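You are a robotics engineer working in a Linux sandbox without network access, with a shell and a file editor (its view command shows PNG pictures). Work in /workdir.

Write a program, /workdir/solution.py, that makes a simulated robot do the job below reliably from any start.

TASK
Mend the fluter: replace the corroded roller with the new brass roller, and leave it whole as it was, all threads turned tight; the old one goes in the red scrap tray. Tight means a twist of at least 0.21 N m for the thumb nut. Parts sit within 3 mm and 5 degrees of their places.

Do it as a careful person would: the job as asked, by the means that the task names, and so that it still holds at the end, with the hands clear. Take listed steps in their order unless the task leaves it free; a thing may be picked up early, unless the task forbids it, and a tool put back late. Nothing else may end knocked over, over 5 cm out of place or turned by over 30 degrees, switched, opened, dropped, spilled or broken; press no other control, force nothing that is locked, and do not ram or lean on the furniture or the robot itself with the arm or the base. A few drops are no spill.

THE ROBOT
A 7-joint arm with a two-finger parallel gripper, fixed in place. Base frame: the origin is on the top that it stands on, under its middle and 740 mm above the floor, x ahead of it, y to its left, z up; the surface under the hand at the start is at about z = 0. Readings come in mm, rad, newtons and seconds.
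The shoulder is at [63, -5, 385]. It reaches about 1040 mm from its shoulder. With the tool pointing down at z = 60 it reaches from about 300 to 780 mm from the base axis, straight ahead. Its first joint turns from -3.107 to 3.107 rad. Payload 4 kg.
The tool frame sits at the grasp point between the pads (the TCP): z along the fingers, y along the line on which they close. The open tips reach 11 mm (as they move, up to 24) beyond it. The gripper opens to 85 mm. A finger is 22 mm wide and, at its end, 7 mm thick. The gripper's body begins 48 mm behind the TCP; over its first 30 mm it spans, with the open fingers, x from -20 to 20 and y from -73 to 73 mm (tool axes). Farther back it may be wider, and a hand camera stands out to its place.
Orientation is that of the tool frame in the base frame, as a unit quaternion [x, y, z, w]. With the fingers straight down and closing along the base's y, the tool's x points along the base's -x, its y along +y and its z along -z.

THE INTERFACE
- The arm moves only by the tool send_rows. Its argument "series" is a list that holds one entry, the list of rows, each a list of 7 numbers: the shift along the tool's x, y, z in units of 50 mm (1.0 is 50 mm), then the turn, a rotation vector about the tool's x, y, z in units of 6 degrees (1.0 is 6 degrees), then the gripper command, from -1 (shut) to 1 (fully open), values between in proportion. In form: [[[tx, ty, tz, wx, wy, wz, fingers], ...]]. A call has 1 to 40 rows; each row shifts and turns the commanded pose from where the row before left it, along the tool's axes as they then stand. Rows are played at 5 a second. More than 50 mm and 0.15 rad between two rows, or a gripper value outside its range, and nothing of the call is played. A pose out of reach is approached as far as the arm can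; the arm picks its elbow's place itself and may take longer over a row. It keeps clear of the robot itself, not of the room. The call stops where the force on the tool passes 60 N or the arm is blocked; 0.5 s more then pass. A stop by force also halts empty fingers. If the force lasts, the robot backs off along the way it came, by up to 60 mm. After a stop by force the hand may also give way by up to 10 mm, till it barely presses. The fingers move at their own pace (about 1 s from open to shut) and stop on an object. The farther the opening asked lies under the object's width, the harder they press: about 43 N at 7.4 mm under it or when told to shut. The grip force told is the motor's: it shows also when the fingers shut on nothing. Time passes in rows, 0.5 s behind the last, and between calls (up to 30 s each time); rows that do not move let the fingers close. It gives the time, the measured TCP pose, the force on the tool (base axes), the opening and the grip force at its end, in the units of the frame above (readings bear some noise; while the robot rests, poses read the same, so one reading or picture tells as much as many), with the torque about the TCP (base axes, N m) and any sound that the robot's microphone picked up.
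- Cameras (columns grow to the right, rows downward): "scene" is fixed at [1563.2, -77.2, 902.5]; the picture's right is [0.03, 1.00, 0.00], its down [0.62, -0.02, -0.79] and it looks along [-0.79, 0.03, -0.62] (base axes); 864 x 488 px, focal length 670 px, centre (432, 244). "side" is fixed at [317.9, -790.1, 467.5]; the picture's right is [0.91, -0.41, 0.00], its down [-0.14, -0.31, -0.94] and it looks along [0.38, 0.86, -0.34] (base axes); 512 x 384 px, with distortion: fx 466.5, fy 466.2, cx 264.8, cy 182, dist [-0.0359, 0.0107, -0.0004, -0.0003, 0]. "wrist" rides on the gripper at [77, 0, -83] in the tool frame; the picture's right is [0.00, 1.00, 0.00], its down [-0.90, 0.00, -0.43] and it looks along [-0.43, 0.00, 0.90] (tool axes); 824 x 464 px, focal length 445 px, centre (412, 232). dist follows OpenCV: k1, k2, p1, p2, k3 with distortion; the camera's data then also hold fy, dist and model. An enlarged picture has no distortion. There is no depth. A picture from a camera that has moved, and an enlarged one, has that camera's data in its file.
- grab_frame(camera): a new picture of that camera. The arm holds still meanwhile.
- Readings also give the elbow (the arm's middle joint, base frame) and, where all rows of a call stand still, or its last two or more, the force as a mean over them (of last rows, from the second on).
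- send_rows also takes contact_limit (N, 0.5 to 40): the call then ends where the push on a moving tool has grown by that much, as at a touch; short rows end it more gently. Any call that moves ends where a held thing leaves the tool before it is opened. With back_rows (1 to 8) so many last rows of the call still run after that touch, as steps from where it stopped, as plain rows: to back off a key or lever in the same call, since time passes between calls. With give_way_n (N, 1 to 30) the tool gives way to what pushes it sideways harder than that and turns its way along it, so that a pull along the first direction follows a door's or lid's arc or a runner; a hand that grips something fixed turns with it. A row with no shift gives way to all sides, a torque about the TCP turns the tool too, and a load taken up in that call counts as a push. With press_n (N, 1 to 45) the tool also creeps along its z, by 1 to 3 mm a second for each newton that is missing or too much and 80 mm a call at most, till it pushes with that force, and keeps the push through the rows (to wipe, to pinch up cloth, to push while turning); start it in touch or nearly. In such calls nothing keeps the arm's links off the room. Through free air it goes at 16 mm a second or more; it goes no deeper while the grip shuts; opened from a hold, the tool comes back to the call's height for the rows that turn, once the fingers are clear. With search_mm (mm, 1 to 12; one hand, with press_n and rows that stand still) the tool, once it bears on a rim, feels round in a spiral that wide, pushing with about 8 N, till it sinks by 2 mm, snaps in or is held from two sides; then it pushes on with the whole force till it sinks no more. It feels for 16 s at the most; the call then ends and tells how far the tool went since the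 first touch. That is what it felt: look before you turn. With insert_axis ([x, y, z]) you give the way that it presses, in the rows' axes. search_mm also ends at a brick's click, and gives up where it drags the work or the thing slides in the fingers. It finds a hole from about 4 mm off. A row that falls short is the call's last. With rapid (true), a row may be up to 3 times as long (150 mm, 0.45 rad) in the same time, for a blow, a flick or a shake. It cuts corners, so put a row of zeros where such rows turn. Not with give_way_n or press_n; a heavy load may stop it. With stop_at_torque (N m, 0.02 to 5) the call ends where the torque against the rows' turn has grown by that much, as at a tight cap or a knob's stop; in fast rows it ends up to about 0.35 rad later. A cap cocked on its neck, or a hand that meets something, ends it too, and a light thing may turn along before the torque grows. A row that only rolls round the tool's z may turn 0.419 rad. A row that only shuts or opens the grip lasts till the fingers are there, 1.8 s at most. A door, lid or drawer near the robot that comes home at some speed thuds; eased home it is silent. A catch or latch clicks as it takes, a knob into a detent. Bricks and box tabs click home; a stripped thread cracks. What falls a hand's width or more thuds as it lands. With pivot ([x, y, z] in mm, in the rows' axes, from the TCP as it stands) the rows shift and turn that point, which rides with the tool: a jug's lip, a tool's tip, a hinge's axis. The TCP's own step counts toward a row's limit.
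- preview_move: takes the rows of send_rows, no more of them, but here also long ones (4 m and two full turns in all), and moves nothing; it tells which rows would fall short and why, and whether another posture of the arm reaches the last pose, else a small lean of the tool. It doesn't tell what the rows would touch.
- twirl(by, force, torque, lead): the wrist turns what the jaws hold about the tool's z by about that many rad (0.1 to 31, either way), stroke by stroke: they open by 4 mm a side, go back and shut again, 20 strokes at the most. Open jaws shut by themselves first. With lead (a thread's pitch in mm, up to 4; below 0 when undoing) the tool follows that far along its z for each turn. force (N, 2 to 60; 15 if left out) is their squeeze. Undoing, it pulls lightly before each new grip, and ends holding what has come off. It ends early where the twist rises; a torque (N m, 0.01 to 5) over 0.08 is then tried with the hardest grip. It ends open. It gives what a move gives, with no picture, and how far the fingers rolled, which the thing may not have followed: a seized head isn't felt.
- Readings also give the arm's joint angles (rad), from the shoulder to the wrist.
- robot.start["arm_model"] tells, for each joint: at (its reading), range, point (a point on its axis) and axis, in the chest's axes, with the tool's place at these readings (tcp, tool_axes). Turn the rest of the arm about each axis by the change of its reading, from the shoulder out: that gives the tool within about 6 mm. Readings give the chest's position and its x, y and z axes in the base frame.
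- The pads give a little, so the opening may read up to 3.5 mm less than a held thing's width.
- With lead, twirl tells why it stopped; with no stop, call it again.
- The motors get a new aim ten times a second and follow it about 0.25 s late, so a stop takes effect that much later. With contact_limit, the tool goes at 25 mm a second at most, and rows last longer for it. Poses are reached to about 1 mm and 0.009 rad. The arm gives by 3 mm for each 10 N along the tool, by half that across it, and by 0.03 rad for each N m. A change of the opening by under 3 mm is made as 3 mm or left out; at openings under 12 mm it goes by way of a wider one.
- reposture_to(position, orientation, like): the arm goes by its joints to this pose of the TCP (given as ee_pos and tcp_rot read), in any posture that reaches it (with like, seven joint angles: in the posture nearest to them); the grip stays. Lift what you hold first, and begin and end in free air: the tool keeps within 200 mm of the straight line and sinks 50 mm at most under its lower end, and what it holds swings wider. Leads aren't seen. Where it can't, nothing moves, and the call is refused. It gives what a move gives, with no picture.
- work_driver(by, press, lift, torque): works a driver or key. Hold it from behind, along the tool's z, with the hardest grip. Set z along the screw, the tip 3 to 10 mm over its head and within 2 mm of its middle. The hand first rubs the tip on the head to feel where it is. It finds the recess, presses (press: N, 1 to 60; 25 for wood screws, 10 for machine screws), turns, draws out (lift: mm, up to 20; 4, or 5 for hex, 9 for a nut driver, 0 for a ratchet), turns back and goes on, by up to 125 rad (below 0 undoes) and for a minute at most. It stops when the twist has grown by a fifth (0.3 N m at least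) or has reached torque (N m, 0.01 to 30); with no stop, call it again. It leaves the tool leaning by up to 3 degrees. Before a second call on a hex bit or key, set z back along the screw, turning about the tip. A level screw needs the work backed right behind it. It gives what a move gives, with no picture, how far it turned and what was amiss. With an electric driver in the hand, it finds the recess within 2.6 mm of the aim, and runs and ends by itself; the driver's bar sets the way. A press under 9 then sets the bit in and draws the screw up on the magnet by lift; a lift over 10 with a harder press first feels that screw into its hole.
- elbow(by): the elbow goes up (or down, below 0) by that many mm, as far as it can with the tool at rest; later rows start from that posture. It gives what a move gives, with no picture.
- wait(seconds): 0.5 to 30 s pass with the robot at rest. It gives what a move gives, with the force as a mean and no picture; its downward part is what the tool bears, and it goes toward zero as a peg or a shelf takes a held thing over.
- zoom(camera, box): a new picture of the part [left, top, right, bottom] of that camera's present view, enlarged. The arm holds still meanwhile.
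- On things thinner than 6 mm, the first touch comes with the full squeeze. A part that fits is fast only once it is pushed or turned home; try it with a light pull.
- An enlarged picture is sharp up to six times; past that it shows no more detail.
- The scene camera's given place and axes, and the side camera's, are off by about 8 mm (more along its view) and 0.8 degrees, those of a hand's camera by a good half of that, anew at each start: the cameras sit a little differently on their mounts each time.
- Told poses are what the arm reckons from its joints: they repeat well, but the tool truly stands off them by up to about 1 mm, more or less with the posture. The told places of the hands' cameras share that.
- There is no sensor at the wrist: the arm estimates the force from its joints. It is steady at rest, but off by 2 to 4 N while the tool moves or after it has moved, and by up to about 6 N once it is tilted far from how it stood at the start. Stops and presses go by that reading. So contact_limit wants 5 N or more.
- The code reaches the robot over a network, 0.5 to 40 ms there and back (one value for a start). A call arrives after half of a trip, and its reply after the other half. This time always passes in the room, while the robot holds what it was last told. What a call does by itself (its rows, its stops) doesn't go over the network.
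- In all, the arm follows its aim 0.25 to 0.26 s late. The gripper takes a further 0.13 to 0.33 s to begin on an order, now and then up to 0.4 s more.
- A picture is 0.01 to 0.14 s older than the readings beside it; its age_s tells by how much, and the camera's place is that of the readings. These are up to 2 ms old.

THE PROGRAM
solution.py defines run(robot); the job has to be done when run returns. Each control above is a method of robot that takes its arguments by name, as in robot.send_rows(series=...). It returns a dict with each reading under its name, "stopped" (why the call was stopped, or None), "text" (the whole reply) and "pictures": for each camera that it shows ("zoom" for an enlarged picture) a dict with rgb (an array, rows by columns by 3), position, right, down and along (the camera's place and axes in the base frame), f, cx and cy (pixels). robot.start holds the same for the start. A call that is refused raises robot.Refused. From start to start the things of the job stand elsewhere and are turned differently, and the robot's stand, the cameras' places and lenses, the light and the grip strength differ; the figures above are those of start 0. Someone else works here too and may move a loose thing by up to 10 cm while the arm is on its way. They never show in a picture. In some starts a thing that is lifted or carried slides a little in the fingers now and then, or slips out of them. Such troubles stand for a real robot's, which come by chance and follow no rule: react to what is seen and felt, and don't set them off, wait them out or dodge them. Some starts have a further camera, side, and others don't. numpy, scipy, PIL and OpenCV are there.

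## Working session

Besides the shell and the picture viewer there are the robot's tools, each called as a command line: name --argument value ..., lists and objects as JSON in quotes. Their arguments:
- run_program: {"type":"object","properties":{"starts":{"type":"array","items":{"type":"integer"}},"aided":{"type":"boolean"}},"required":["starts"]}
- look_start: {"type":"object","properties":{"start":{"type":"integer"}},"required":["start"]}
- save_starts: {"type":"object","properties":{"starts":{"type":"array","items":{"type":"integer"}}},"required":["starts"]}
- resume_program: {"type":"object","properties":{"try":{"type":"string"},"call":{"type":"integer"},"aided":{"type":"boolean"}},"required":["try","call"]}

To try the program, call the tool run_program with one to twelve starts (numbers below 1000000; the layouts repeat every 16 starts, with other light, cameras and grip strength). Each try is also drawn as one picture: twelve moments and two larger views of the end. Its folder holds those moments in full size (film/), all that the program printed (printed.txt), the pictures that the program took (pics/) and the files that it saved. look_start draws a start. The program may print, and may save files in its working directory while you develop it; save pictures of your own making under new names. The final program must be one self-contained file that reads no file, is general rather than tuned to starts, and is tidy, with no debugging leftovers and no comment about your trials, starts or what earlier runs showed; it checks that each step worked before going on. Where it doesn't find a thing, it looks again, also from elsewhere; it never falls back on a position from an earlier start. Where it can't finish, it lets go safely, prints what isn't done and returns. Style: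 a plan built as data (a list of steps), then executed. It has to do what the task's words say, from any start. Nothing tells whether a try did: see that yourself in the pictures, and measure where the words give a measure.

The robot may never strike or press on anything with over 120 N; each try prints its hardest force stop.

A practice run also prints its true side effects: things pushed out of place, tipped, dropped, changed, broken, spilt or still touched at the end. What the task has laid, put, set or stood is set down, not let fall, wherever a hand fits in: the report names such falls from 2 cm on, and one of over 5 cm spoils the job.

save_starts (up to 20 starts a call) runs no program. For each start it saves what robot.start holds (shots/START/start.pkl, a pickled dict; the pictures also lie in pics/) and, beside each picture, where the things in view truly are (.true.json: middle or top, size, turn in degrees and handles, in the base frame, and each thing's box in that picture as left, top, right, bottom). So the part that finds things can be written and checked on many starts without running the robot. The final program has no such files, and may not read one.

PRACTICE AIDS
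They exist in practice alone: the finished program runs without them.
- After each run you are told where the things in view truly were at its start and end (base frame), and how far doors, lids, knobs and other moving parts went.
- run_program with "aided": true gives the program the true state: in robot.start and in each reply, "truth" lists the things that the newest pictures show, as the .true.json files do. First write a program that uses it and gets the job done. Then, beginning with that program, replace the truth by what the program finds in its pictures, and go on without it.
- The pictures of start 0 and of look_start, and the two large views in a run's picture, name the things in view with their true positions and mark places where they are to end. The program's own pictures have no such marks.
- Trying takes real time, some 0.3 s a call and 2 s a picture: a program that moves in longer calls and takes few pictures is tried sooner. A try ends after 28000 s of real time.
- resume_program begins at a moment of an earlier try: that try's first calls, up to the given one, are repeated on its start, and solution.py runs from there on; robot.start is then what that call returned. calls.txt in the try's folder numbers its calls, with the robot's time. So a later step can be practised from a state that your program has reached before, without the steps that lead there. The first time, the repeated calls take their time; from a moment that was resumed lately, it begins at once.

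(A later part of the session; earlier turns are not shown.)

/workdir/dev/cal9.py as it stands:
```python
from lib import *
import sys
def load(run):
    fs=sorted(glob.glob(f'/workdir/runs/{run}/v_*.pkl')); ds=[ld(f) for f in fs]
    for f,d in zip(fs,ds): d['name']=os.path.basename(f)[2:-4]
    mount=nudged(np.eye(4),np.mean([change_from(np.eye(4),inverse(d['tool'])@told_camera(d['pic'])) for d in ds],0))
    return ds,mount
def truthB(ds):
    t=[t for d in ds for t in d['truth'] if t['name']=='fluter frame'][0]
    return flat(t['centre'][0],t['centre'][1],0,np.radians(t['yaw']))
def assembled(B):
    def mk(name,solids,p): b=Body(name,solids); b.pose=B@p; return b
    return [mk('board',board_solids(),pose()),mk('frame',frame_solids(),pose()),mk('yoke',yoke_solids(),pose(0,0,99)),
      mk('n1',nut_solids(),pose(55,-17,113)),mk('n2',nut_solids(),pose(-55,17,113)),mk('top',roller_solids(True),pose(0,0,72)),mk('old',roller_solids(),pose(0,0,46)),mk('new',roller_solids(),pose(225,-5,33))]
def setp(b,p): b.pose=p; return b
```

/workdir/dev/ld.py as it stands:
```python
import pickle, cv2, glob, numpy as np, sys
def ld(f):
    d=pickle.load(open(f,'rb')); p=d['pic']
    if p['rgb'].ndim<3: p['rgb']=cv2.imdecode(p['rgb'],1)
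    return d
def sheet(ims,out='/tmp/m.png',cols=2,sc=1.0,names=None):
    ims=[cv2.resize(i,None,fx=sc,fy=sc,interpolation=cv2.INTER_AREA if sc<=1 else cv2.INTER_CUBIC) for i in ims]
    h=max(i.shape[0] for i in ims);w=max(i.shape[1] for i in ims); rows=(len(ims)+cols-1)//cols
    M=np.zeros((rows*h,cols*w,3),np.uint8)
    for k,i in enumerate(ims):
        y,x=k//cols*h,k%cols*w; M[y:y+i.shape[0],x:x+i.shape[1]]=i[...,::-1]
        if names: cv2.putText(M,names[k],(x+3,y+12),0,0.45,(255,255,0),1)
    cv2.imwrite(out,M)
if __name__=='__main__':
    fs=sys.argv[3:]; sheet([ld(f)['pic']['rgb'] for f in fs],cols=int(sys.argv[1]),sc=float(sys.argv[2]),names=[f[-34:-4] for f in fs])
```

```bash
cd /workdir/dev && cat p3_fit.py lib.py
```

```text
# ----------------------------------------------------------------------------------------------
# Fitting shapes to the edges in pictures
# ----------------------------------------------------------------------------------------------

PIXEL_NOISE = 1.5
FAINTEST_EDGE = 2.5
FEWEST_POINTS = 14


class View:
    """One picture with its camera; for the hand's camera also the tool's pose and the fingers."""

    def __init__(self, picture, mount=None, opening=None):
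        rgb = np.ascontiguousarray(picture["rgb"])
        self.f, self.centre = picture["f"], np.array([picture["cx"], picture["cy"]]) - 0.5
        if picture.get("dist") is not None:
            lens = np.array([[self.f, 0, self.centre[0]], [0, picture.get("fy", self.f), self.centre[1]], [0, 0, 1]])
            rgb = cv2.undistort(rgb, lens, np.array(picture["dist"], float), None,
                                np.array([[self.f, 0, self.centre[0]], [0, self.f, self.centre[1]], [0, 0, 1]]))
        self.image = cv2.GaussianBlur(rgb.astype(np.float32), (0, 0), 0.7)
        self.told = told_camera(picture)
        self.camera, self.tool, self.fingers = self.told, None, None
        self.edge_maps = {}
        if mount is not None:
            self.tool = self.told @ inverse(mount)
            self.fingers = Body("fingers", hand_solids(opening), held=True)

    def halved(self):
        """The view at half the size, in which flutes and knurls close to the camera blur into outlines."""
        small = copy.copy(self)
        small.image = cv2.GaussianBlur(cv2.resize(self.image, None, fx=0.5, fy=0.5, interpolation=cv2.INTER_AREA),
                                       (0, 0), 0.6)
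        small.f, small.centre, small.edge_maps = self.f / 2, (self.centre + 0.5) / 2 - 0.5, {}
        return small

    def place_of(self, body):
        return self.tool @ body.pose if body.held else body.pose

    def project(self, points, body_pose=np.eye(4)):
        seen = carry(inverse(self.camera) @ body_pose, points)
        return seen[..., :2] / np.maximum(seen[..., 2:], 1.0) * self.f + self.centre

    def inside(self, pixels, border=3):
        height, width = self.image.shape[:2]
        return ((pixels > border) & (pixels < np.array([width, height]) - 1 - border)).all(axis=-1)

    def colours(self, pixels):
        pixels = pixels.astype(np.float32)
        return cv2.remap(self.image, pixels[..., 0], pixels[..., 1], cv2.INTER_LINEAR,
                         borderMode=cv2.BORDER_REPLICATE)

    def unhidden(self, points, others):
        """Which points (base frame) lie in the picture and behind none of the bodies."""
        shown = self.inside(self.project(points))
        for other in list(others) + [self.fingers] * (self.fingers is not None):
            to_other = inverse(self.place_of(other))
            shown[shown] = ~other.crosses(carry(to_other, self.camera[:3, 3]), carry(to_other, points[shown]), -0.35)
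        return shown

    def outline(self, body, others):
        """The body's visible edge points and directions (its own axes), and their pixels and normals."""
        place = self.place_of(body)
        eye = carry(inverse(place), self.camera[:3, 3])
        points, directions = body.outline(eye, 6.0 * min(length(eye), 400.0) / self.f)
        shown = self.inside(self.project(points, place)) if body is self.fingers else \
            self.unhidden(carry(place, points), [body] + [o for o in others if o is not body])
        points, directions = points[shown], directions[shown]
        pixels = self.project(points, place)
        along = self.project(points + 0.1 * directions, place) - pixels
        clear = length(along) > 0.025 * self.f / length(points - eye)
        along = along[clear] / length(along[clear])[:, None]
        return points[clear], directions[clear], pixels[clear], along[:, ::-1] * (1, -1)

    def edges_near(self, pixels, normals, reach):
        """For each pixel the offset along its normal to the likeliest edge, and that edge's strength."""
        if len(pixels) == 0:
            return np.zeros(0), np.zeros(0)
        offsets = np.arange(-reach - 1.5, reach + 1.51, 0.5)
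        line = pixels[:, None] + offsets[None, :, None] * normals[:, None]
        along = (normals[:, ::-1] * (1, -1))[:, None]
        profile = np.mean([self.colours(line + k * along) for k in (-2, -1, 0, 1, 2)], axis=0)
        slope = length(profile[:, 2:] - profile[:, :-2]) / np.sqrt(3)
        before, here, after = slope[:, :-2], slope[:, 1:-1], slope[:, 2:]
        offsets = offsets[2:-2]
        merit = np.sqrt(np.minimum(here, 30)) * np.exp(-0.5 * (offsets / reach) ** 2)
        merit *= (here >= before) & (here > after) & (here > FAINTEST_EDGE)
        best = np.arange(len(pixels)), merit.argmax(axis=1)
        fine = 0.25 * (after[best] - before[best]) / np.maximum(2 * here[best] - before[best] - after[best], 1e-3)
        return offsets[best[1]] + np.clip(fine, -0.25, 0.25), here[best] * (merit[best] > 0)

    def support(self, body, others):
        """The share of the body's visible edges that the picture shows; a body all but hidden gets none."""
        _, directions, pixels, normals = self.outline(body, others)
        if len(pixels) < FEWEST_POINTS:
            return 0.0
        offsets, strengths = self.edges_near(pixels, normals, 2.0)
        return float(balanced(directions) @ (np.minimum(strengths / 6, 1) * np.clip(2.2 - np.abs(offsets), 0, 1)))

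    def edge_map(self, slack):
        """For each of eight directions, how clear an edge runs that way within slack pixels."""
        if slack not in self.edge_maps:
            dx, dy = (cv2.Sobel(self.image, cv2.CV_32F, *order, scale=0.25) for order in ((1, 0), (0, 1)))
            xx, yy, xy = (dx * dx).mean(axis=2), (dy * dy).mean(axis=2), (dx * dy).mean(axis=2)
            strength, direction = np.sqrt(xx + yy), 0.5 * np.arctan2(-2 * xy, yy - xx)
            clearness = strength ** 2 / (strength ** 2 + 12.0 ** 2)
            window = cv2.getStructuringElement(cv2.MORPH_ELLIPSE, (2 * slack + 1,) * 2)
            maps = [cv2.dilate(clearness * np.clip(5 * np.cos(2 * (direction - k * np.pi / 8)) - 3.6, 0, 1), window)
                    for k in range(8)]
            self.edge_maps[slack] = np.pad(maps, ((0, 0), (1, 1), (1, 1)), constant_values=0.3).astype(np.float32)
        return self.edge_maps[slack]

    def likeness(self, points, directions, places, slack):
        """For each place (base frame), how well the picture shows the edge points there."""
        maps, weights, scores = self.edge_map(slack), balanced(directions), []
        for first in range(0, len(places), 4000):
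            seen = (inverse(self.camera) @ places[first:first + 4000]).astype(np.float32)
            x, y, z = (seen[:, :3, :3] @ points.T.astype(np.float32) + seen[:, :3, 3:]).transpose(1, 0, 2)
            dx, dy, dz = (seen[:, :3, :3] @ directions.T.astype(np.float32)).transpose(1, 0, 2)
            x, y = x / np.maximum(z, 1), y / np.maximum(z, 1)
            slot = np.rint(np.arctan2(dy - y * dz, dx - x * dz) * (8 / np.pi)).astype(int) % 8
            columns = np.clip(x * self.f + (self.centre[0] + 1.5), 0, maps.shape[2] - 1).astype(int)
            rows = np.clip(y * self.f + (self.centre[1] + 1.5), 0, maps.shape[1] - 1).astype(int)
            scores.append(maps[slot, rows, columns] @ weights)
        return np.concatenate(scores)

    def slack_for(self, place, step):
        """The pixels that half a step of a search makes at that place."""
        return int(np.clip(round(0.5 * step * self.f / length(place[:3, 3] - self.camera[:3, 3])), 1, 12))


def balanced(directions):
    """Weights that let the edges along a body count as much as those across it."""
    along = np.abs(directions[:, 0]) > 0.7
    weights = 1 / (np.where(along, along.sum(), (~along).sum()) + 4.0)
    return weights / weights.sum()


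def told_camera(picture):
    matrix = np.eye(4)
    axes = np.column_stack([picture["right"], picture["down"], picture["along"]])
    matrix[:3, :3] = Rotation.from_matrix(axes).as_matrix()
    matrix[:3, 3] = picture["position"]
    return matrix


def nudged(matrix, change):
    return matrix @ pose(*change[:3], change[3:])


def change_from(start, end):
    step = inverse(start) @ end
    return np.concatenate([step[:3, 3], turn_of(step)])


def leverage(frame, points, pulls):
    """How the residuals change as the frame moves and turns in its own axes with the points fixed to it."""
    points, pulls = carry(inverse(frame), points), pulls @ frame[:3, :3]
    return np.hstack([pulls, np.cross(points, pulls)])


def fit(views, loose, others, reaches=(6, 4, 2.5, 2), mount_error=None, fingers=False):
    """Moves the loose bodies, given as {body: (expected pose, spread of its six freedoms)}, onto the edges.

    With mount_error, the hand camera's error on its mount is fitted too, and returned.
    """
    calibrating = mount_error is not None
    slots = {body: slice(6 * k, 6 * k + 6) for k, body in enumerate(loose)}
    spreads = [spread for _, spread in loose.values()]
    slack = {view: np.eye(4) for view in views}
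    if calibrating:
        spreads += [[5, 5, 5, 0.01, 0.01, 0.01]] + [[0.3, 0.3, 0.3, 1e-3, 1e-3, 1e-3]] * len(views)
        slots.update({key: slice(6 * k, 6 * k + 6) for k, key in enumerate(["mount", *views], len(loose))})
    stiffness = 1 / np.concatenate(spreads).astype(float) ** 2
    for reach in reaches:
        matches = []
        for view in views:
            for body in list(loose) + [view.fingers] * fingers:
                points, _, pixels, normals = view.outline(body, others)
                offsets, strengths = view.edges_near(pixels, normals, reach)
                weights = np.minimum(strengths / 10, 1)
                matches.append((view, body, points, normals, (pixels * normals).sum(1) + offsets, weights))
        for _ in range(4):
            drift = [change_from(expected, body.pose) for body, (expected, _) in loose.items()]
            if calibrating:
                drift += [change_from(np.eye(4), m) for m in (mount_error, *slack.values())]
            normal, push = np.diag(stiffness), -stiffness * np.concatenate(drift)
            for view, body, points, normals, targets, weights in matches:
                place = view.place_of(body) if body.held else slack[view] @ body.pose
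                points = carry(place, points)
                pixels = view.project(points)
                misses = (pixels * normals).sum(1) - targets
                depths = carry(inverse(view.camera), points)[:, 2:]
                outward = ((pixels - view.centre) * normals).sum(1, keepdims=True)
                pulls = np.hstack([view.f * normals, -outward]) / depths @ view.camera[:3, :3].T
                slopes = np.zeros((len(points), len(stiffness)))
                if body in slots:
                    slopes[:, slots[body]] = leverage(place, points, pulls)
                if calibrating:
                    slopes[:, slots["mount"]] = -leverage(view.camera, points, pulls)
                    slopes[:, slots[view]] = leverage(slack[view], points, pulls) * (not body.held)
                trust = weights / (1 + (misses / (0.35 * reach)) ** 2) ** 2 / PIXEL_NOISE ** 2
                normal += slopes.T @ (slopes * trust[:, None])
                push -= slopes.T @ (misses * trust)
            change = np.linalg.solve(normal, push)
            for body in loose:
                body.pose = nudged(body.pose, change[slots[body]])
            if calibrating:
                mount_error = nudged(mount_error, change[slots["mount"]])
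                for view in views:
                    slack[view] = nudged(slack[view], change[slots[view]])
                    view.camera = view.told @ mount_error
    return mount_error



def grid(*axes):
    """Poses for all combinations of the values given for x, y, z and the turns about them."""
    values = np.stack(np.meshgrid(*axes, indexing="ij"), axis=-1).reshape(-1, 6).astype(float)
    poses = np.tile(np.eye(4), (len(values), 1, 1))
    poses[:, :3, :3], poses[:, :3, 3] = Rotation.from_rotvec(values[:, 3:]).as_matrix(), values[:, :3]
    return poses


def span(reach, step):
    count = int(round(reach / step))
    return step * np.arange(-count, count + 1)


def peaks(poses, scores, points, apart, count):
    """The best poses, no two of which put the points at nearly the same places."""
    order = np.argsort(-scores)[:3000]
    corners = points[:: max(1, len(points) // 8)]
    places = corners @ poses[order, :3, :3].transpose(0, 2, 1) + poses[order, None, :3, 3]
    found = []
    while len(order) and len(found) < count:
        found.append(poses[order[0]])
        other = length(places - places[0]).max(axis=1) > apart
        order, places = order[other], places[other]
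    return found


def locate(view, body, others, reach, spread, step=1.5):
    """Searches round the body's pose, so far in each freedom, and fits it. Returns the support."""
    start = body.pose
    points, directions, _, _ = view.outline(body, others)
    if len(points) < FEWEST_POINTS:
        return 0.0
    steps = [step] * 3 + [step / max(length(points).max(), 30.0)] * 3
    poses = start @ grid(*[span(*pair) for pair in zip(reach, steps)])
    places = view.tool @ poses if body.held else poses
    scores = view.likeness(points, directions, places, view.slack_for(view.place_of(body), step))
    scores -= 0.002 * length(poses[:, :3, 3] - start[:3, 3])
    results = []
    for candidate in [start] + peaks(poses, scores, points, 1.5 * step, 5):
        body.pose = candidate
        fit([view], {body: (candidate, spread)}, others, (4, 2.5, 2))
        results.append((view.support(body, others), body.pose))
    support, body.pose = max(results, key=lambda result: result[0])
    return support


def sightings(view, body, spots, yaws, step, count):
    """The likeliest poses of the body, lying level at one of the spots and turned by one of the yaws."""
    points, directions = body.outline(np.array([0, 0, 1e4]), 2.0)
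    level = np.flatnonzero(np.abs(directions[:, 2]) < 0.9)
    level = level[::max(1, len(level) // 70)]
    points, directions = points[level], directions[level]
    spots = spots[view.inside(view.project(spots))]
    if len(spots) == 0:
        return []
    poses = np.tile(grid(0, 0, 0, 0, 0, yaws), (len(spots), 1, 1))
    poses[:, :3, 3] = np.repeat(spots, len(yaws), axis=0)
    slack = view.slack_for(flat(*np.median(spots, axis=0)), 1.4 * step)
    clutter = view.likeness(points, np.cross(directions, (0, 0, 1)), poses, slack)
    return peaks(poses, view.likeness(points, directions, poses, slack) - 0.7 * clutter, points, 4 * step, count)


def spots_round(centre, reach, step):
    return grid(span(reach, step), span(reach, step), 0, 0, 0, 0)[:, :3, 3] + centre
import sys,os,glob
_d=os.path.dirname(os.path.abspath(__file__))
for _f in sorted(glob.glob(_d+'/p[0-9]_*.py')): exec(compile(open(_f).read(),_f,'exec'))
from ld import ld,sheet
np.set_printoptions(suppress=True,linewidth=170,precision=2)
def draw(view,bodies,others,sc=1,reach=2):
    im=cv2.resize(np.clip(view.image,0,255).astype(np.uint8),None,fx=sc,fy=sc,interpolation=cv2.INTER_CUBIC)
    for b in bodies:
        _,_,px,n=view.outline(b,others); o,s=view.edges_near(px,n,reach)
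        for p,oo,ss in zip(px,o,s):
            c=(0,255,255) if ss>0 and abs(oo)<1.5 else (255,0,255)
            cv2.circle(im,tuple(int(round(x)) for x in ((p+0.5)*sc-0.5)*16),16,c,-1,cv2.LINE_AA,4)
    return im
```

```bash
cd /workdir/dev && cat aided_job.py t_scene.py t_local.py t_hand.py; ls /workdir/runs
```

```text
import pickle
def short(r): return ' | '.join(l for l in r['text'].split('\n') if not l.startswith(('chest','elbow','truth','joints allow')))
def run(robot):
    a=Arm(robot); known={}; N=[0]
    def note(r):
        nuts=[]
        for t in r['truth']:
            if 'centre' in t:
                if t['name']=='thumb nut': nuts.append(t)
                else: known[t['name']]=t
            elif 'top' in t: known['tray']=dict(centre=t['top'],yaw=t['yaw'])
        if nuts: known['nuts']=nuts
    def log(*x): print(round(a.reading['clock'],1),*x,flush=True)
    def snap(name):
        r=robot.grab_frame(camera='wrist'); note(r); pic=r['pictures']['wrist']; N[0]+=1
        pic=dict(pic); pic['rgb']=cv2.imencode('.png',pic['rgb'])[1]
        pickle.dump(dict(pic=pic,tool=a.pose,width=a.width,truth=r['truth']),open(f'v_{N[0]:02d}_{name}.pkl','wb'))
    def st(tag): log(tag,np.round(inverse(B)@a.pose[:,3],1)[:3],'aim',np.round(inverse(B)@a.aim[:,3],1)[:3],a.reading['ft_force'],a.reading['ft_torque'],a.width,a.reading['gripper_force'],'j7',a.reading['joint angles'][6],(a.reading['stopped'] or '')[:110])
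    def loc(t): return np.round(carry(inverse(B),t['centre']),1).tolist(),t['yaw'],t.get('tilt')
    note(robot.start)
    y=known['green yoke']; B=flat(y['centre'][0],y['centre'][1],0,np.radians(y['yaw']))
    side=0 if abs(a.wrist_turn(B))<np.pi/2 else np.pi
    H=lambda u,v,z,yaw=0:B@hand_at(u,v,z,side+yaw)
    a.move(raised(a.aim,max(340-a.aim[2,3],1)))
    a.travel(H(0,0,340),340); snap('survey')
    a.move(B@hand_at(0,0,340,-np.pi/2)); snap('survey')
    a.move(B@hand_at(0,0,220,-np.pi/2)); snap('survey')
    a.move(H(0,0,200)); snap('survey')
    a.grip(44); snap('survey')
    def wind(target):
        a.roll(a.wrist_turn()-target)
    studs=[(55,-17),(-55,17)]; parks=[(45,108),(-45,108)]
    for (u,v),(pu,pv) in zip(studs,parks):
        a.travel(H(u,v,165),165); snap('nut_on')
        a.feel(H(u,v,123.5),step=4,free=True); st('at nut')
        total=0
        while total<60:
            wind(-2.5)
            a.grip(0); st('grip')
            ok=a.roll(-5.0,-5*1.25/6.283); total+=5; st(f'turned {total} {ok}')
            if total>36:
                z0=a.pose[2,3]; a.play(a.line(raised(a.aim,3),1),False); st('pull')
                if a.pose[2,3]-z0>2: break
                a.play(a.line(raised(a.aim,-3),1),False)
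            a.grip(40)
        a.move(raised(a.aim,35),8); a.move(H(u,v,170)); snap('nut_held'); log([loc(t) for t in known['nuts']])
        a.travel(H(pu,pv,50),165); snap('nut_park')
        a.feel(H(pu,pv,25),step=1); st('parked'); a.grip(44)
        a.move(H(pu,pv,90),15); snap('nut_parked'); log([loc(t) for t in known['nuts']])
    def pick(name,dz,op,off=0,clear=165):
        t=known[name]; p=carry(inverse(B),t['centre'])
        a.opening=op; a.travel(H(p[0]+off,p[1],p[2]+dz+65),165); snap('pre_'+name.split()[0])
        t=known[name]; p=carry(inverse(B),t['centre']); yw=wrap(2*(np.radians(t['yaw'])-yaw_of(B)))/2
        if name=='top roller' and p[0]>-100: p[:2]=9.5,0
        a.move(H(p[0]+off,p[1],p[2]+dz+25,yw),20)
        a.feel(H(p[0]+off,p[1],p[2]+dz,yw),step=3,free=True); a.grip(0); st('gripped '+name); snap('grip_'+name.split()[0])
        a.move(raised(a.aim,20),3,False); a.move(raised(a.aim,max(1,clear-a.aim[2,3])),10); st('lifted'); snap('held_'+name.split()[0]); log(loc(known[name]))
    def place(name,u,v,z,hover,op,yw=0):
        a.travel(H(u,v,hover,yw),165); snap('over_'+name.split()[0]); st('hover'); log(loc(known[name]))
        a.feel(H(u,v,z-6,yw),step=1.5); st('placed '+name); a.grip(op)
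        a.move(raised(a.aim,65),12); snap('after_'+name.split()[0]); log(loc(known[name]))
    pick('green yoke',19,70); place('green yoke',-225,-5,42,60,70)
    pick('top roller',13,44,-9.5); place('top roller',-225,95,46,72,44)
    pick('corroded roller',13,44)
    t=known['tray']; p=carry(inverse(B),t['centre']); a.travel(H(p[0],p[1],165),165); snap('tray')
    t=known['tray']; p=carry(inverse(B),t['centre']); yw=wrap(2*(np.radians(t['yaw'])-yaw_of(B)))/2
    place('corroded roller',p[0],p[1],39,70,34,yw)
    pick('new brass roller',13,44); place('new brass roller',0,0,59,124,44)
    pick('top roller',13,44,-9.5); place('top roller',0,0,85,130,44)
    pick('green yoke',19,70); place('green yoke',0,0,107,135,70)
    for (u,v),(pu,pv) in zip(studs,parks):
        a.opening=44; a.travel(H(pu,pv,90),165); snap('pre_nut')
        p=min((carry(inverse(B),t['centre']) for t in known['nuts']),key=lambda p:np.hypot(p[0]-pu,p[1]-pv))
        a.move(H(p[0],p[1],55),20); a.feel(H(p[0],p[1],34),step=3,free=True); a.grip(0); st('gripped nut')
        a.travel(H(u,v,165),165); snap('over_nut'); log([loc(t) for t in known['nuts']])
        wind(2.5)
        a.feel(flat(*H(u,v,140)[:3,3],yaw_of(a.aim))@FINGERS_DOWN,step=2,free=True); st('above')
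        a.feel(raised(a.aim,-16),step=1); st('on stud')
        a.play(a.line(raised(a.aim,-1.0),1),False); st('pressed')
        total=0
        while total<34:
            ok=a.roll(5.0,5*1.25/6.283,stop_at_torque=0.25); total+=5; st(f'turned {total} {ok}')
            a.grip(40); wind(2.5)
            if total in (5,10,35): snap('screwing'); log([loc(t) for t in known['nuts']])
            if total<34: a.grip(26)
        for k in range(3):
            r=robot.twirl(by=15,force=15,lead=1.25,torque=0.32); log(short(r)); a.adopt(r)
            if r['stopped']: break
        a.opening=44
        a.move(raised(a.aim,45),10); a.move(H(u,v,170)); snap('nut_done'); log([loc(t) for t in known['nuts']])
    a.move(H(0,0,250)); snap('end')
from cal9 import *
import pickle,json,time
def truth(k):
    T={}
    for f in glob.glob(f'../shots/{k}/pics/*.true.json'):
        for t in json.load(open(f))['things']:
            if 'centre' in t: T[t['name']]=t
    y=T['green yoke']; return flat(*y['centre'][:2],0,np.radians(y['yaw']))
def moved(solids,by):
    for s in solids: s.centre=s.centre+by
    return solids
for k in (sys.argv[1:] or range(32)):
    s=pickle.load(open(f'../shots/{k}/start.pkl','rb')); B=truth(k)
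    for cam in ('scene',):
        if cam not in s['pictures']: continue
        t0=time.time()
        v=View(s['pictures'][cam])
        mat=Body('mat',[block(0,0,0,MAT,720,310)])
        spots=spots_round((60,0,0),900,10); px=v.project(spots+(0,0,75)); spots=spots[v.inside(px)]
        r,g,b=v.colours(v.project(spots+(0,0,75))[None])[0].T
        spots=spots[(g>1.15*r+3)&(g>0.95*b)]
        c=sightings(v,mat,spots,np.radians(np.arange(0,180,2)),14,4); print(len(spots),end=' ')
        t1=time.time()
        whole=Body('whole',board_solids()+frame_solids()+moved(yoke_solids(),(0,0,99))+moved(roller_solids(True),(0,0,72))+moved(nut_solids(),(55,-17,113))+moved(nut_solids(),(-55,17,113)))
        res=[]
        for p in c:
            for turn in (0,np.pi):
                whole.pose=p@flat(0,0,0,turn)@pose(0,15)
                fit([v],{whole:(whole.pose,[30,30,15,.02,.02,.1])},[],(12,8,5,3,2))
                e=change_from(B,whole.pose)
                res.append((round(v.support(whole,[]),2),np.round(e[[0,1,2,5]]*[1,1,1,57.3]).tolist()))
        print(k,cam,round(t1-t0,1),round(time.time()-t1,1),sorted(res,reverse=True)[:3])
from cal9 import *
import time
rng=np.random.default_rng(0)
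def calibrate(ds,mount,B):
    views=[View(ds[i]['pic'],mount,ds[i]['width']) for i in (1,2,4)]
    v=views[0]
    s=locate(v,v.fingers,[],(12,12,12,0,0,0),[5,5,5,.003,.003,.003])
    E=inverse(mount)@inverse(v.fingers.pose)@mount; v.fingers.pose=np.eye(4)
    print('fingers',s,change_from(np.eye(4),E)*[1,1,1,1e3,1e3,1e3])
    for v in views: v.camera=v.told@E
    allb=assembled(B); whole=joined('w',allb); whole.pose=B@flat(*rng.uniform(-30,30,2),0,rng.uniform(-.04,.04))
    s=locate(views[0],whole,[],(45,45,0,0,0,.06),[10,10,3,.005,.005,.03],4)
    print('whole',s,change_from(B,whole.pose))
    B2=flat(*whole.pose[:2,3],0,yaw_of(whole.pose)); whole.pose=B2
    E=fit(views,{whole:(B2,[5,5,.1,1e-4,1e-4,.02])},[],(10,7,5,3,2.5,2),E,True)
    print('E',change_from(np.eye(4),E)*[1,1,1,1e3,1e3,1e3],change_from(B,whole.pose)*[1,1,1,57,57,57],[round(v.support(whole,[]),2) for v in views],[round(v.support(v.fingers,[]),2) for v in views])
    return E,whole.pose
NAMES={'green yoke':'yoke','top roller':'top','corroded roller':'old','new brass roller':'new','red scrap tray':'tray','fluter frame':'frame'}
OFF={'yoke':(0,0,10.75),'top':(-9.5,0,0),'tray':(0,0,-13),'frame':(0,0,-60),'n1':(0,0,7),'n2':(0,0,7)}
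def apply_truth(d,bs):
    seen=set()
    for t in d['truth']:
        if 'centre' not in t: continue
        n=NAMES.get(t['name'])
        if t['name']=='thumb nut':
            n='n1' if int(d['name'][:2])<10 else None
            dist={k:length(bs[k].true[:3,3]-t['centre']) for k in('n1','n2') if k not in seen}
            still=[k for k in dist if dist[k]<9]
            if still: n=still[0]
            else: n='n1' if (int(d['name'][:2])<10 or 45<=int(d['name'][:2])<51) else 'n2'
        if n: bs[n].true=flat(*t['centre'],np.radians(t['yaw']))@pose(*OFF.get(n,(0,0,0))); seen.add(n)
    return seen
def which(d):
    k=int(d['name'][:2]); n=d['name'][3:]
    if 'nut' in n or 'screw' in n: return 'n1' if k<10 or 45<=k<51 else 'n2'
    for a,b in (('green','yoke'),('top','top'),('corroded','old'),('new','new'),('tray','tray')):
        if a in n: return b
def setup(run):
    ds,mount=load(run); B=truthB(ds); E,B2=calibrate(ds,mount,B)
    allb=assembled(B); tray=Body('tray',tray_solids()); tray.pose=B@pose(225,-105,9); allb.append(tray); bs={b.name:b for b in allb}
    for b in allb: b.true=b.pose.copy()
    bs['board'].true=B2
    return ds,mount,B,E,allb,bs
if __name__=='__main__':
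  for run in sys.argv[1:]:
    ds,mount,B,E,allb,bs=setup(run); ims=[];names=[]
    for d in ds:
        apply_truth(d,bs); n=which(d)
        if not n or 'screw' in d['name']: continue
        v=View(d['pic'],mount,d['width']); v.camera=v.told@E
        held=any(x in d['name'] for x in('held','over','grip','nut_park')) and 'parked' not in d['name']
        for b in allb:
            if abs(wrap(yaw_of(b.true)-yaw_of(B)))>2: b.true=b.true@flat(0,0,0,np.pi)
            b.pose=b.true.copy(); b.held=False
        if held: continue
        b=bs[n]; out=[]; t0=time.time()
        for k in range(3):
            if held:
                b.held=True; b.pose=inverse(v.tool)@b.true@pose(rng.uniform(-3,3),0,rng.uniform(-3,3),(0,rng.uniform(-.05,.05),0))
                if n[0]=='n' and n!='new': b.pose[:3,:3]=FINGERS_DOWN[:3,:3]
                s=locate(v,b,allb,(7,0,7,0,.12,0),[3,.3,3,.004,.05,.004])
            else:
                b.pose=b.true@flat(*rng.uniform(-5,5,2),0,rng.uniform(-.05,.05))
                s=locate(v,b,allb,(10,10,0,0,0,0 if n in('n1','n2') else .1),[3,3,.2,.002,.002,.05])
            e=change_from(b.true,v.place_of(b)); out.append(f'{s:.2f} '+str(np.round(e[[0,1,2,4,5]]*[1,1,1,57.3,57.3],1)))
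        f=bs['frame']; fs=''
        if length(v.tool[:2,3]-B[:2,3])<70:
            f.pose=f.true@flat(*rng.uniform(-1,1,2),0,rng.uniform(-.01,.01)); s=locate(v,f,allb,(3,3,0,0,0,.02),[1,1,.2,.001,.001,.01],1.0)
            fs=f'F {s:.2f} '+str(np.round(change_from(B,f.pose)[[0,1,5]]*[1,1,57.3],1))
        print(d['name'].ljust(18),*[o.ljust(34) for o in out],fs,f'{(time.time()-t0)/3:.2f}s')
        cv2.imwrite(f"/tmp/o_{run}_{d['name'][:2]}.png",draw(v,[b,f],allb)[...,::-1])
from t_local import *
for run in sys.argv[1:]:
    ds,mount,B,E,allb,bs=setup(run)
    for d in ds:
        apply_truth(d,bs); n=which(d)
        held=any(x in d['name'] for x in('held','over','grip','nut_park')) and 'parked' not in d['name']
        if not n or not held: continue
        v=View(d['pic'],mount,d['width']); v.camera=v.told@E; v=v.halved()
        for b in allb:
            if abs(wrap(yaw_of(b.true)-yaw_of(B)))>2: b.true=b.true@flat(0,0,0,np.pi)
            b.pose=b.true.copy(); b.held=False
        b=bs[n]; b.held=True; out=[]
        nut=n in('n1','n2')
        nom=pose(0,0,11.7 if nut else 7.7 if n=='yoke' else 12.5)@FINGERS_DOWN
        if n=='top' and (inverse(v.tool)@b.true)[0,0]<0: nom=nom@flat(0,0,0,np.pi)
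        if d['width']<5: v=View(d['pic'],mount,29); v.camera=v.told@E; v=v.halved()
        def rep(s):
            e=change_from(nom,b.pose); out.append(f'{s:.2f} '+str(np.round(e[[0,1,2,4,5]]*[1,1,1,57.3,57.3],1)))
        b.pose=nom.copy(); fit([v],{b:(nom,[.6,.5,.3,.003,.005,.003])},allb,(3,2.5,2)); rep(v.support(b,allb))
        for k in range(3):
            b.pose=nom@pose(rng.uniform(-3,3),0,rng.uniform(-3,3),(0,rng.uniform(-.05,.05),0))
            rep(locate(v,b,allb,(8,0,8,0,.2,0),[2,.5,2,.003,.04,.003]))
        print(d['name'].ljust(18),*[o.ljust(34) for o in out])
        cv2.imwrite(f"/tmp/h_{run}_{d['name'][:2]}.png",draw(v,[b],allb,2)[...,::-1])
002_start4
003_start4
004_start4
005_start4
006_start4
007_start4
008_start4
009_start0
009_start10
009_start11
```

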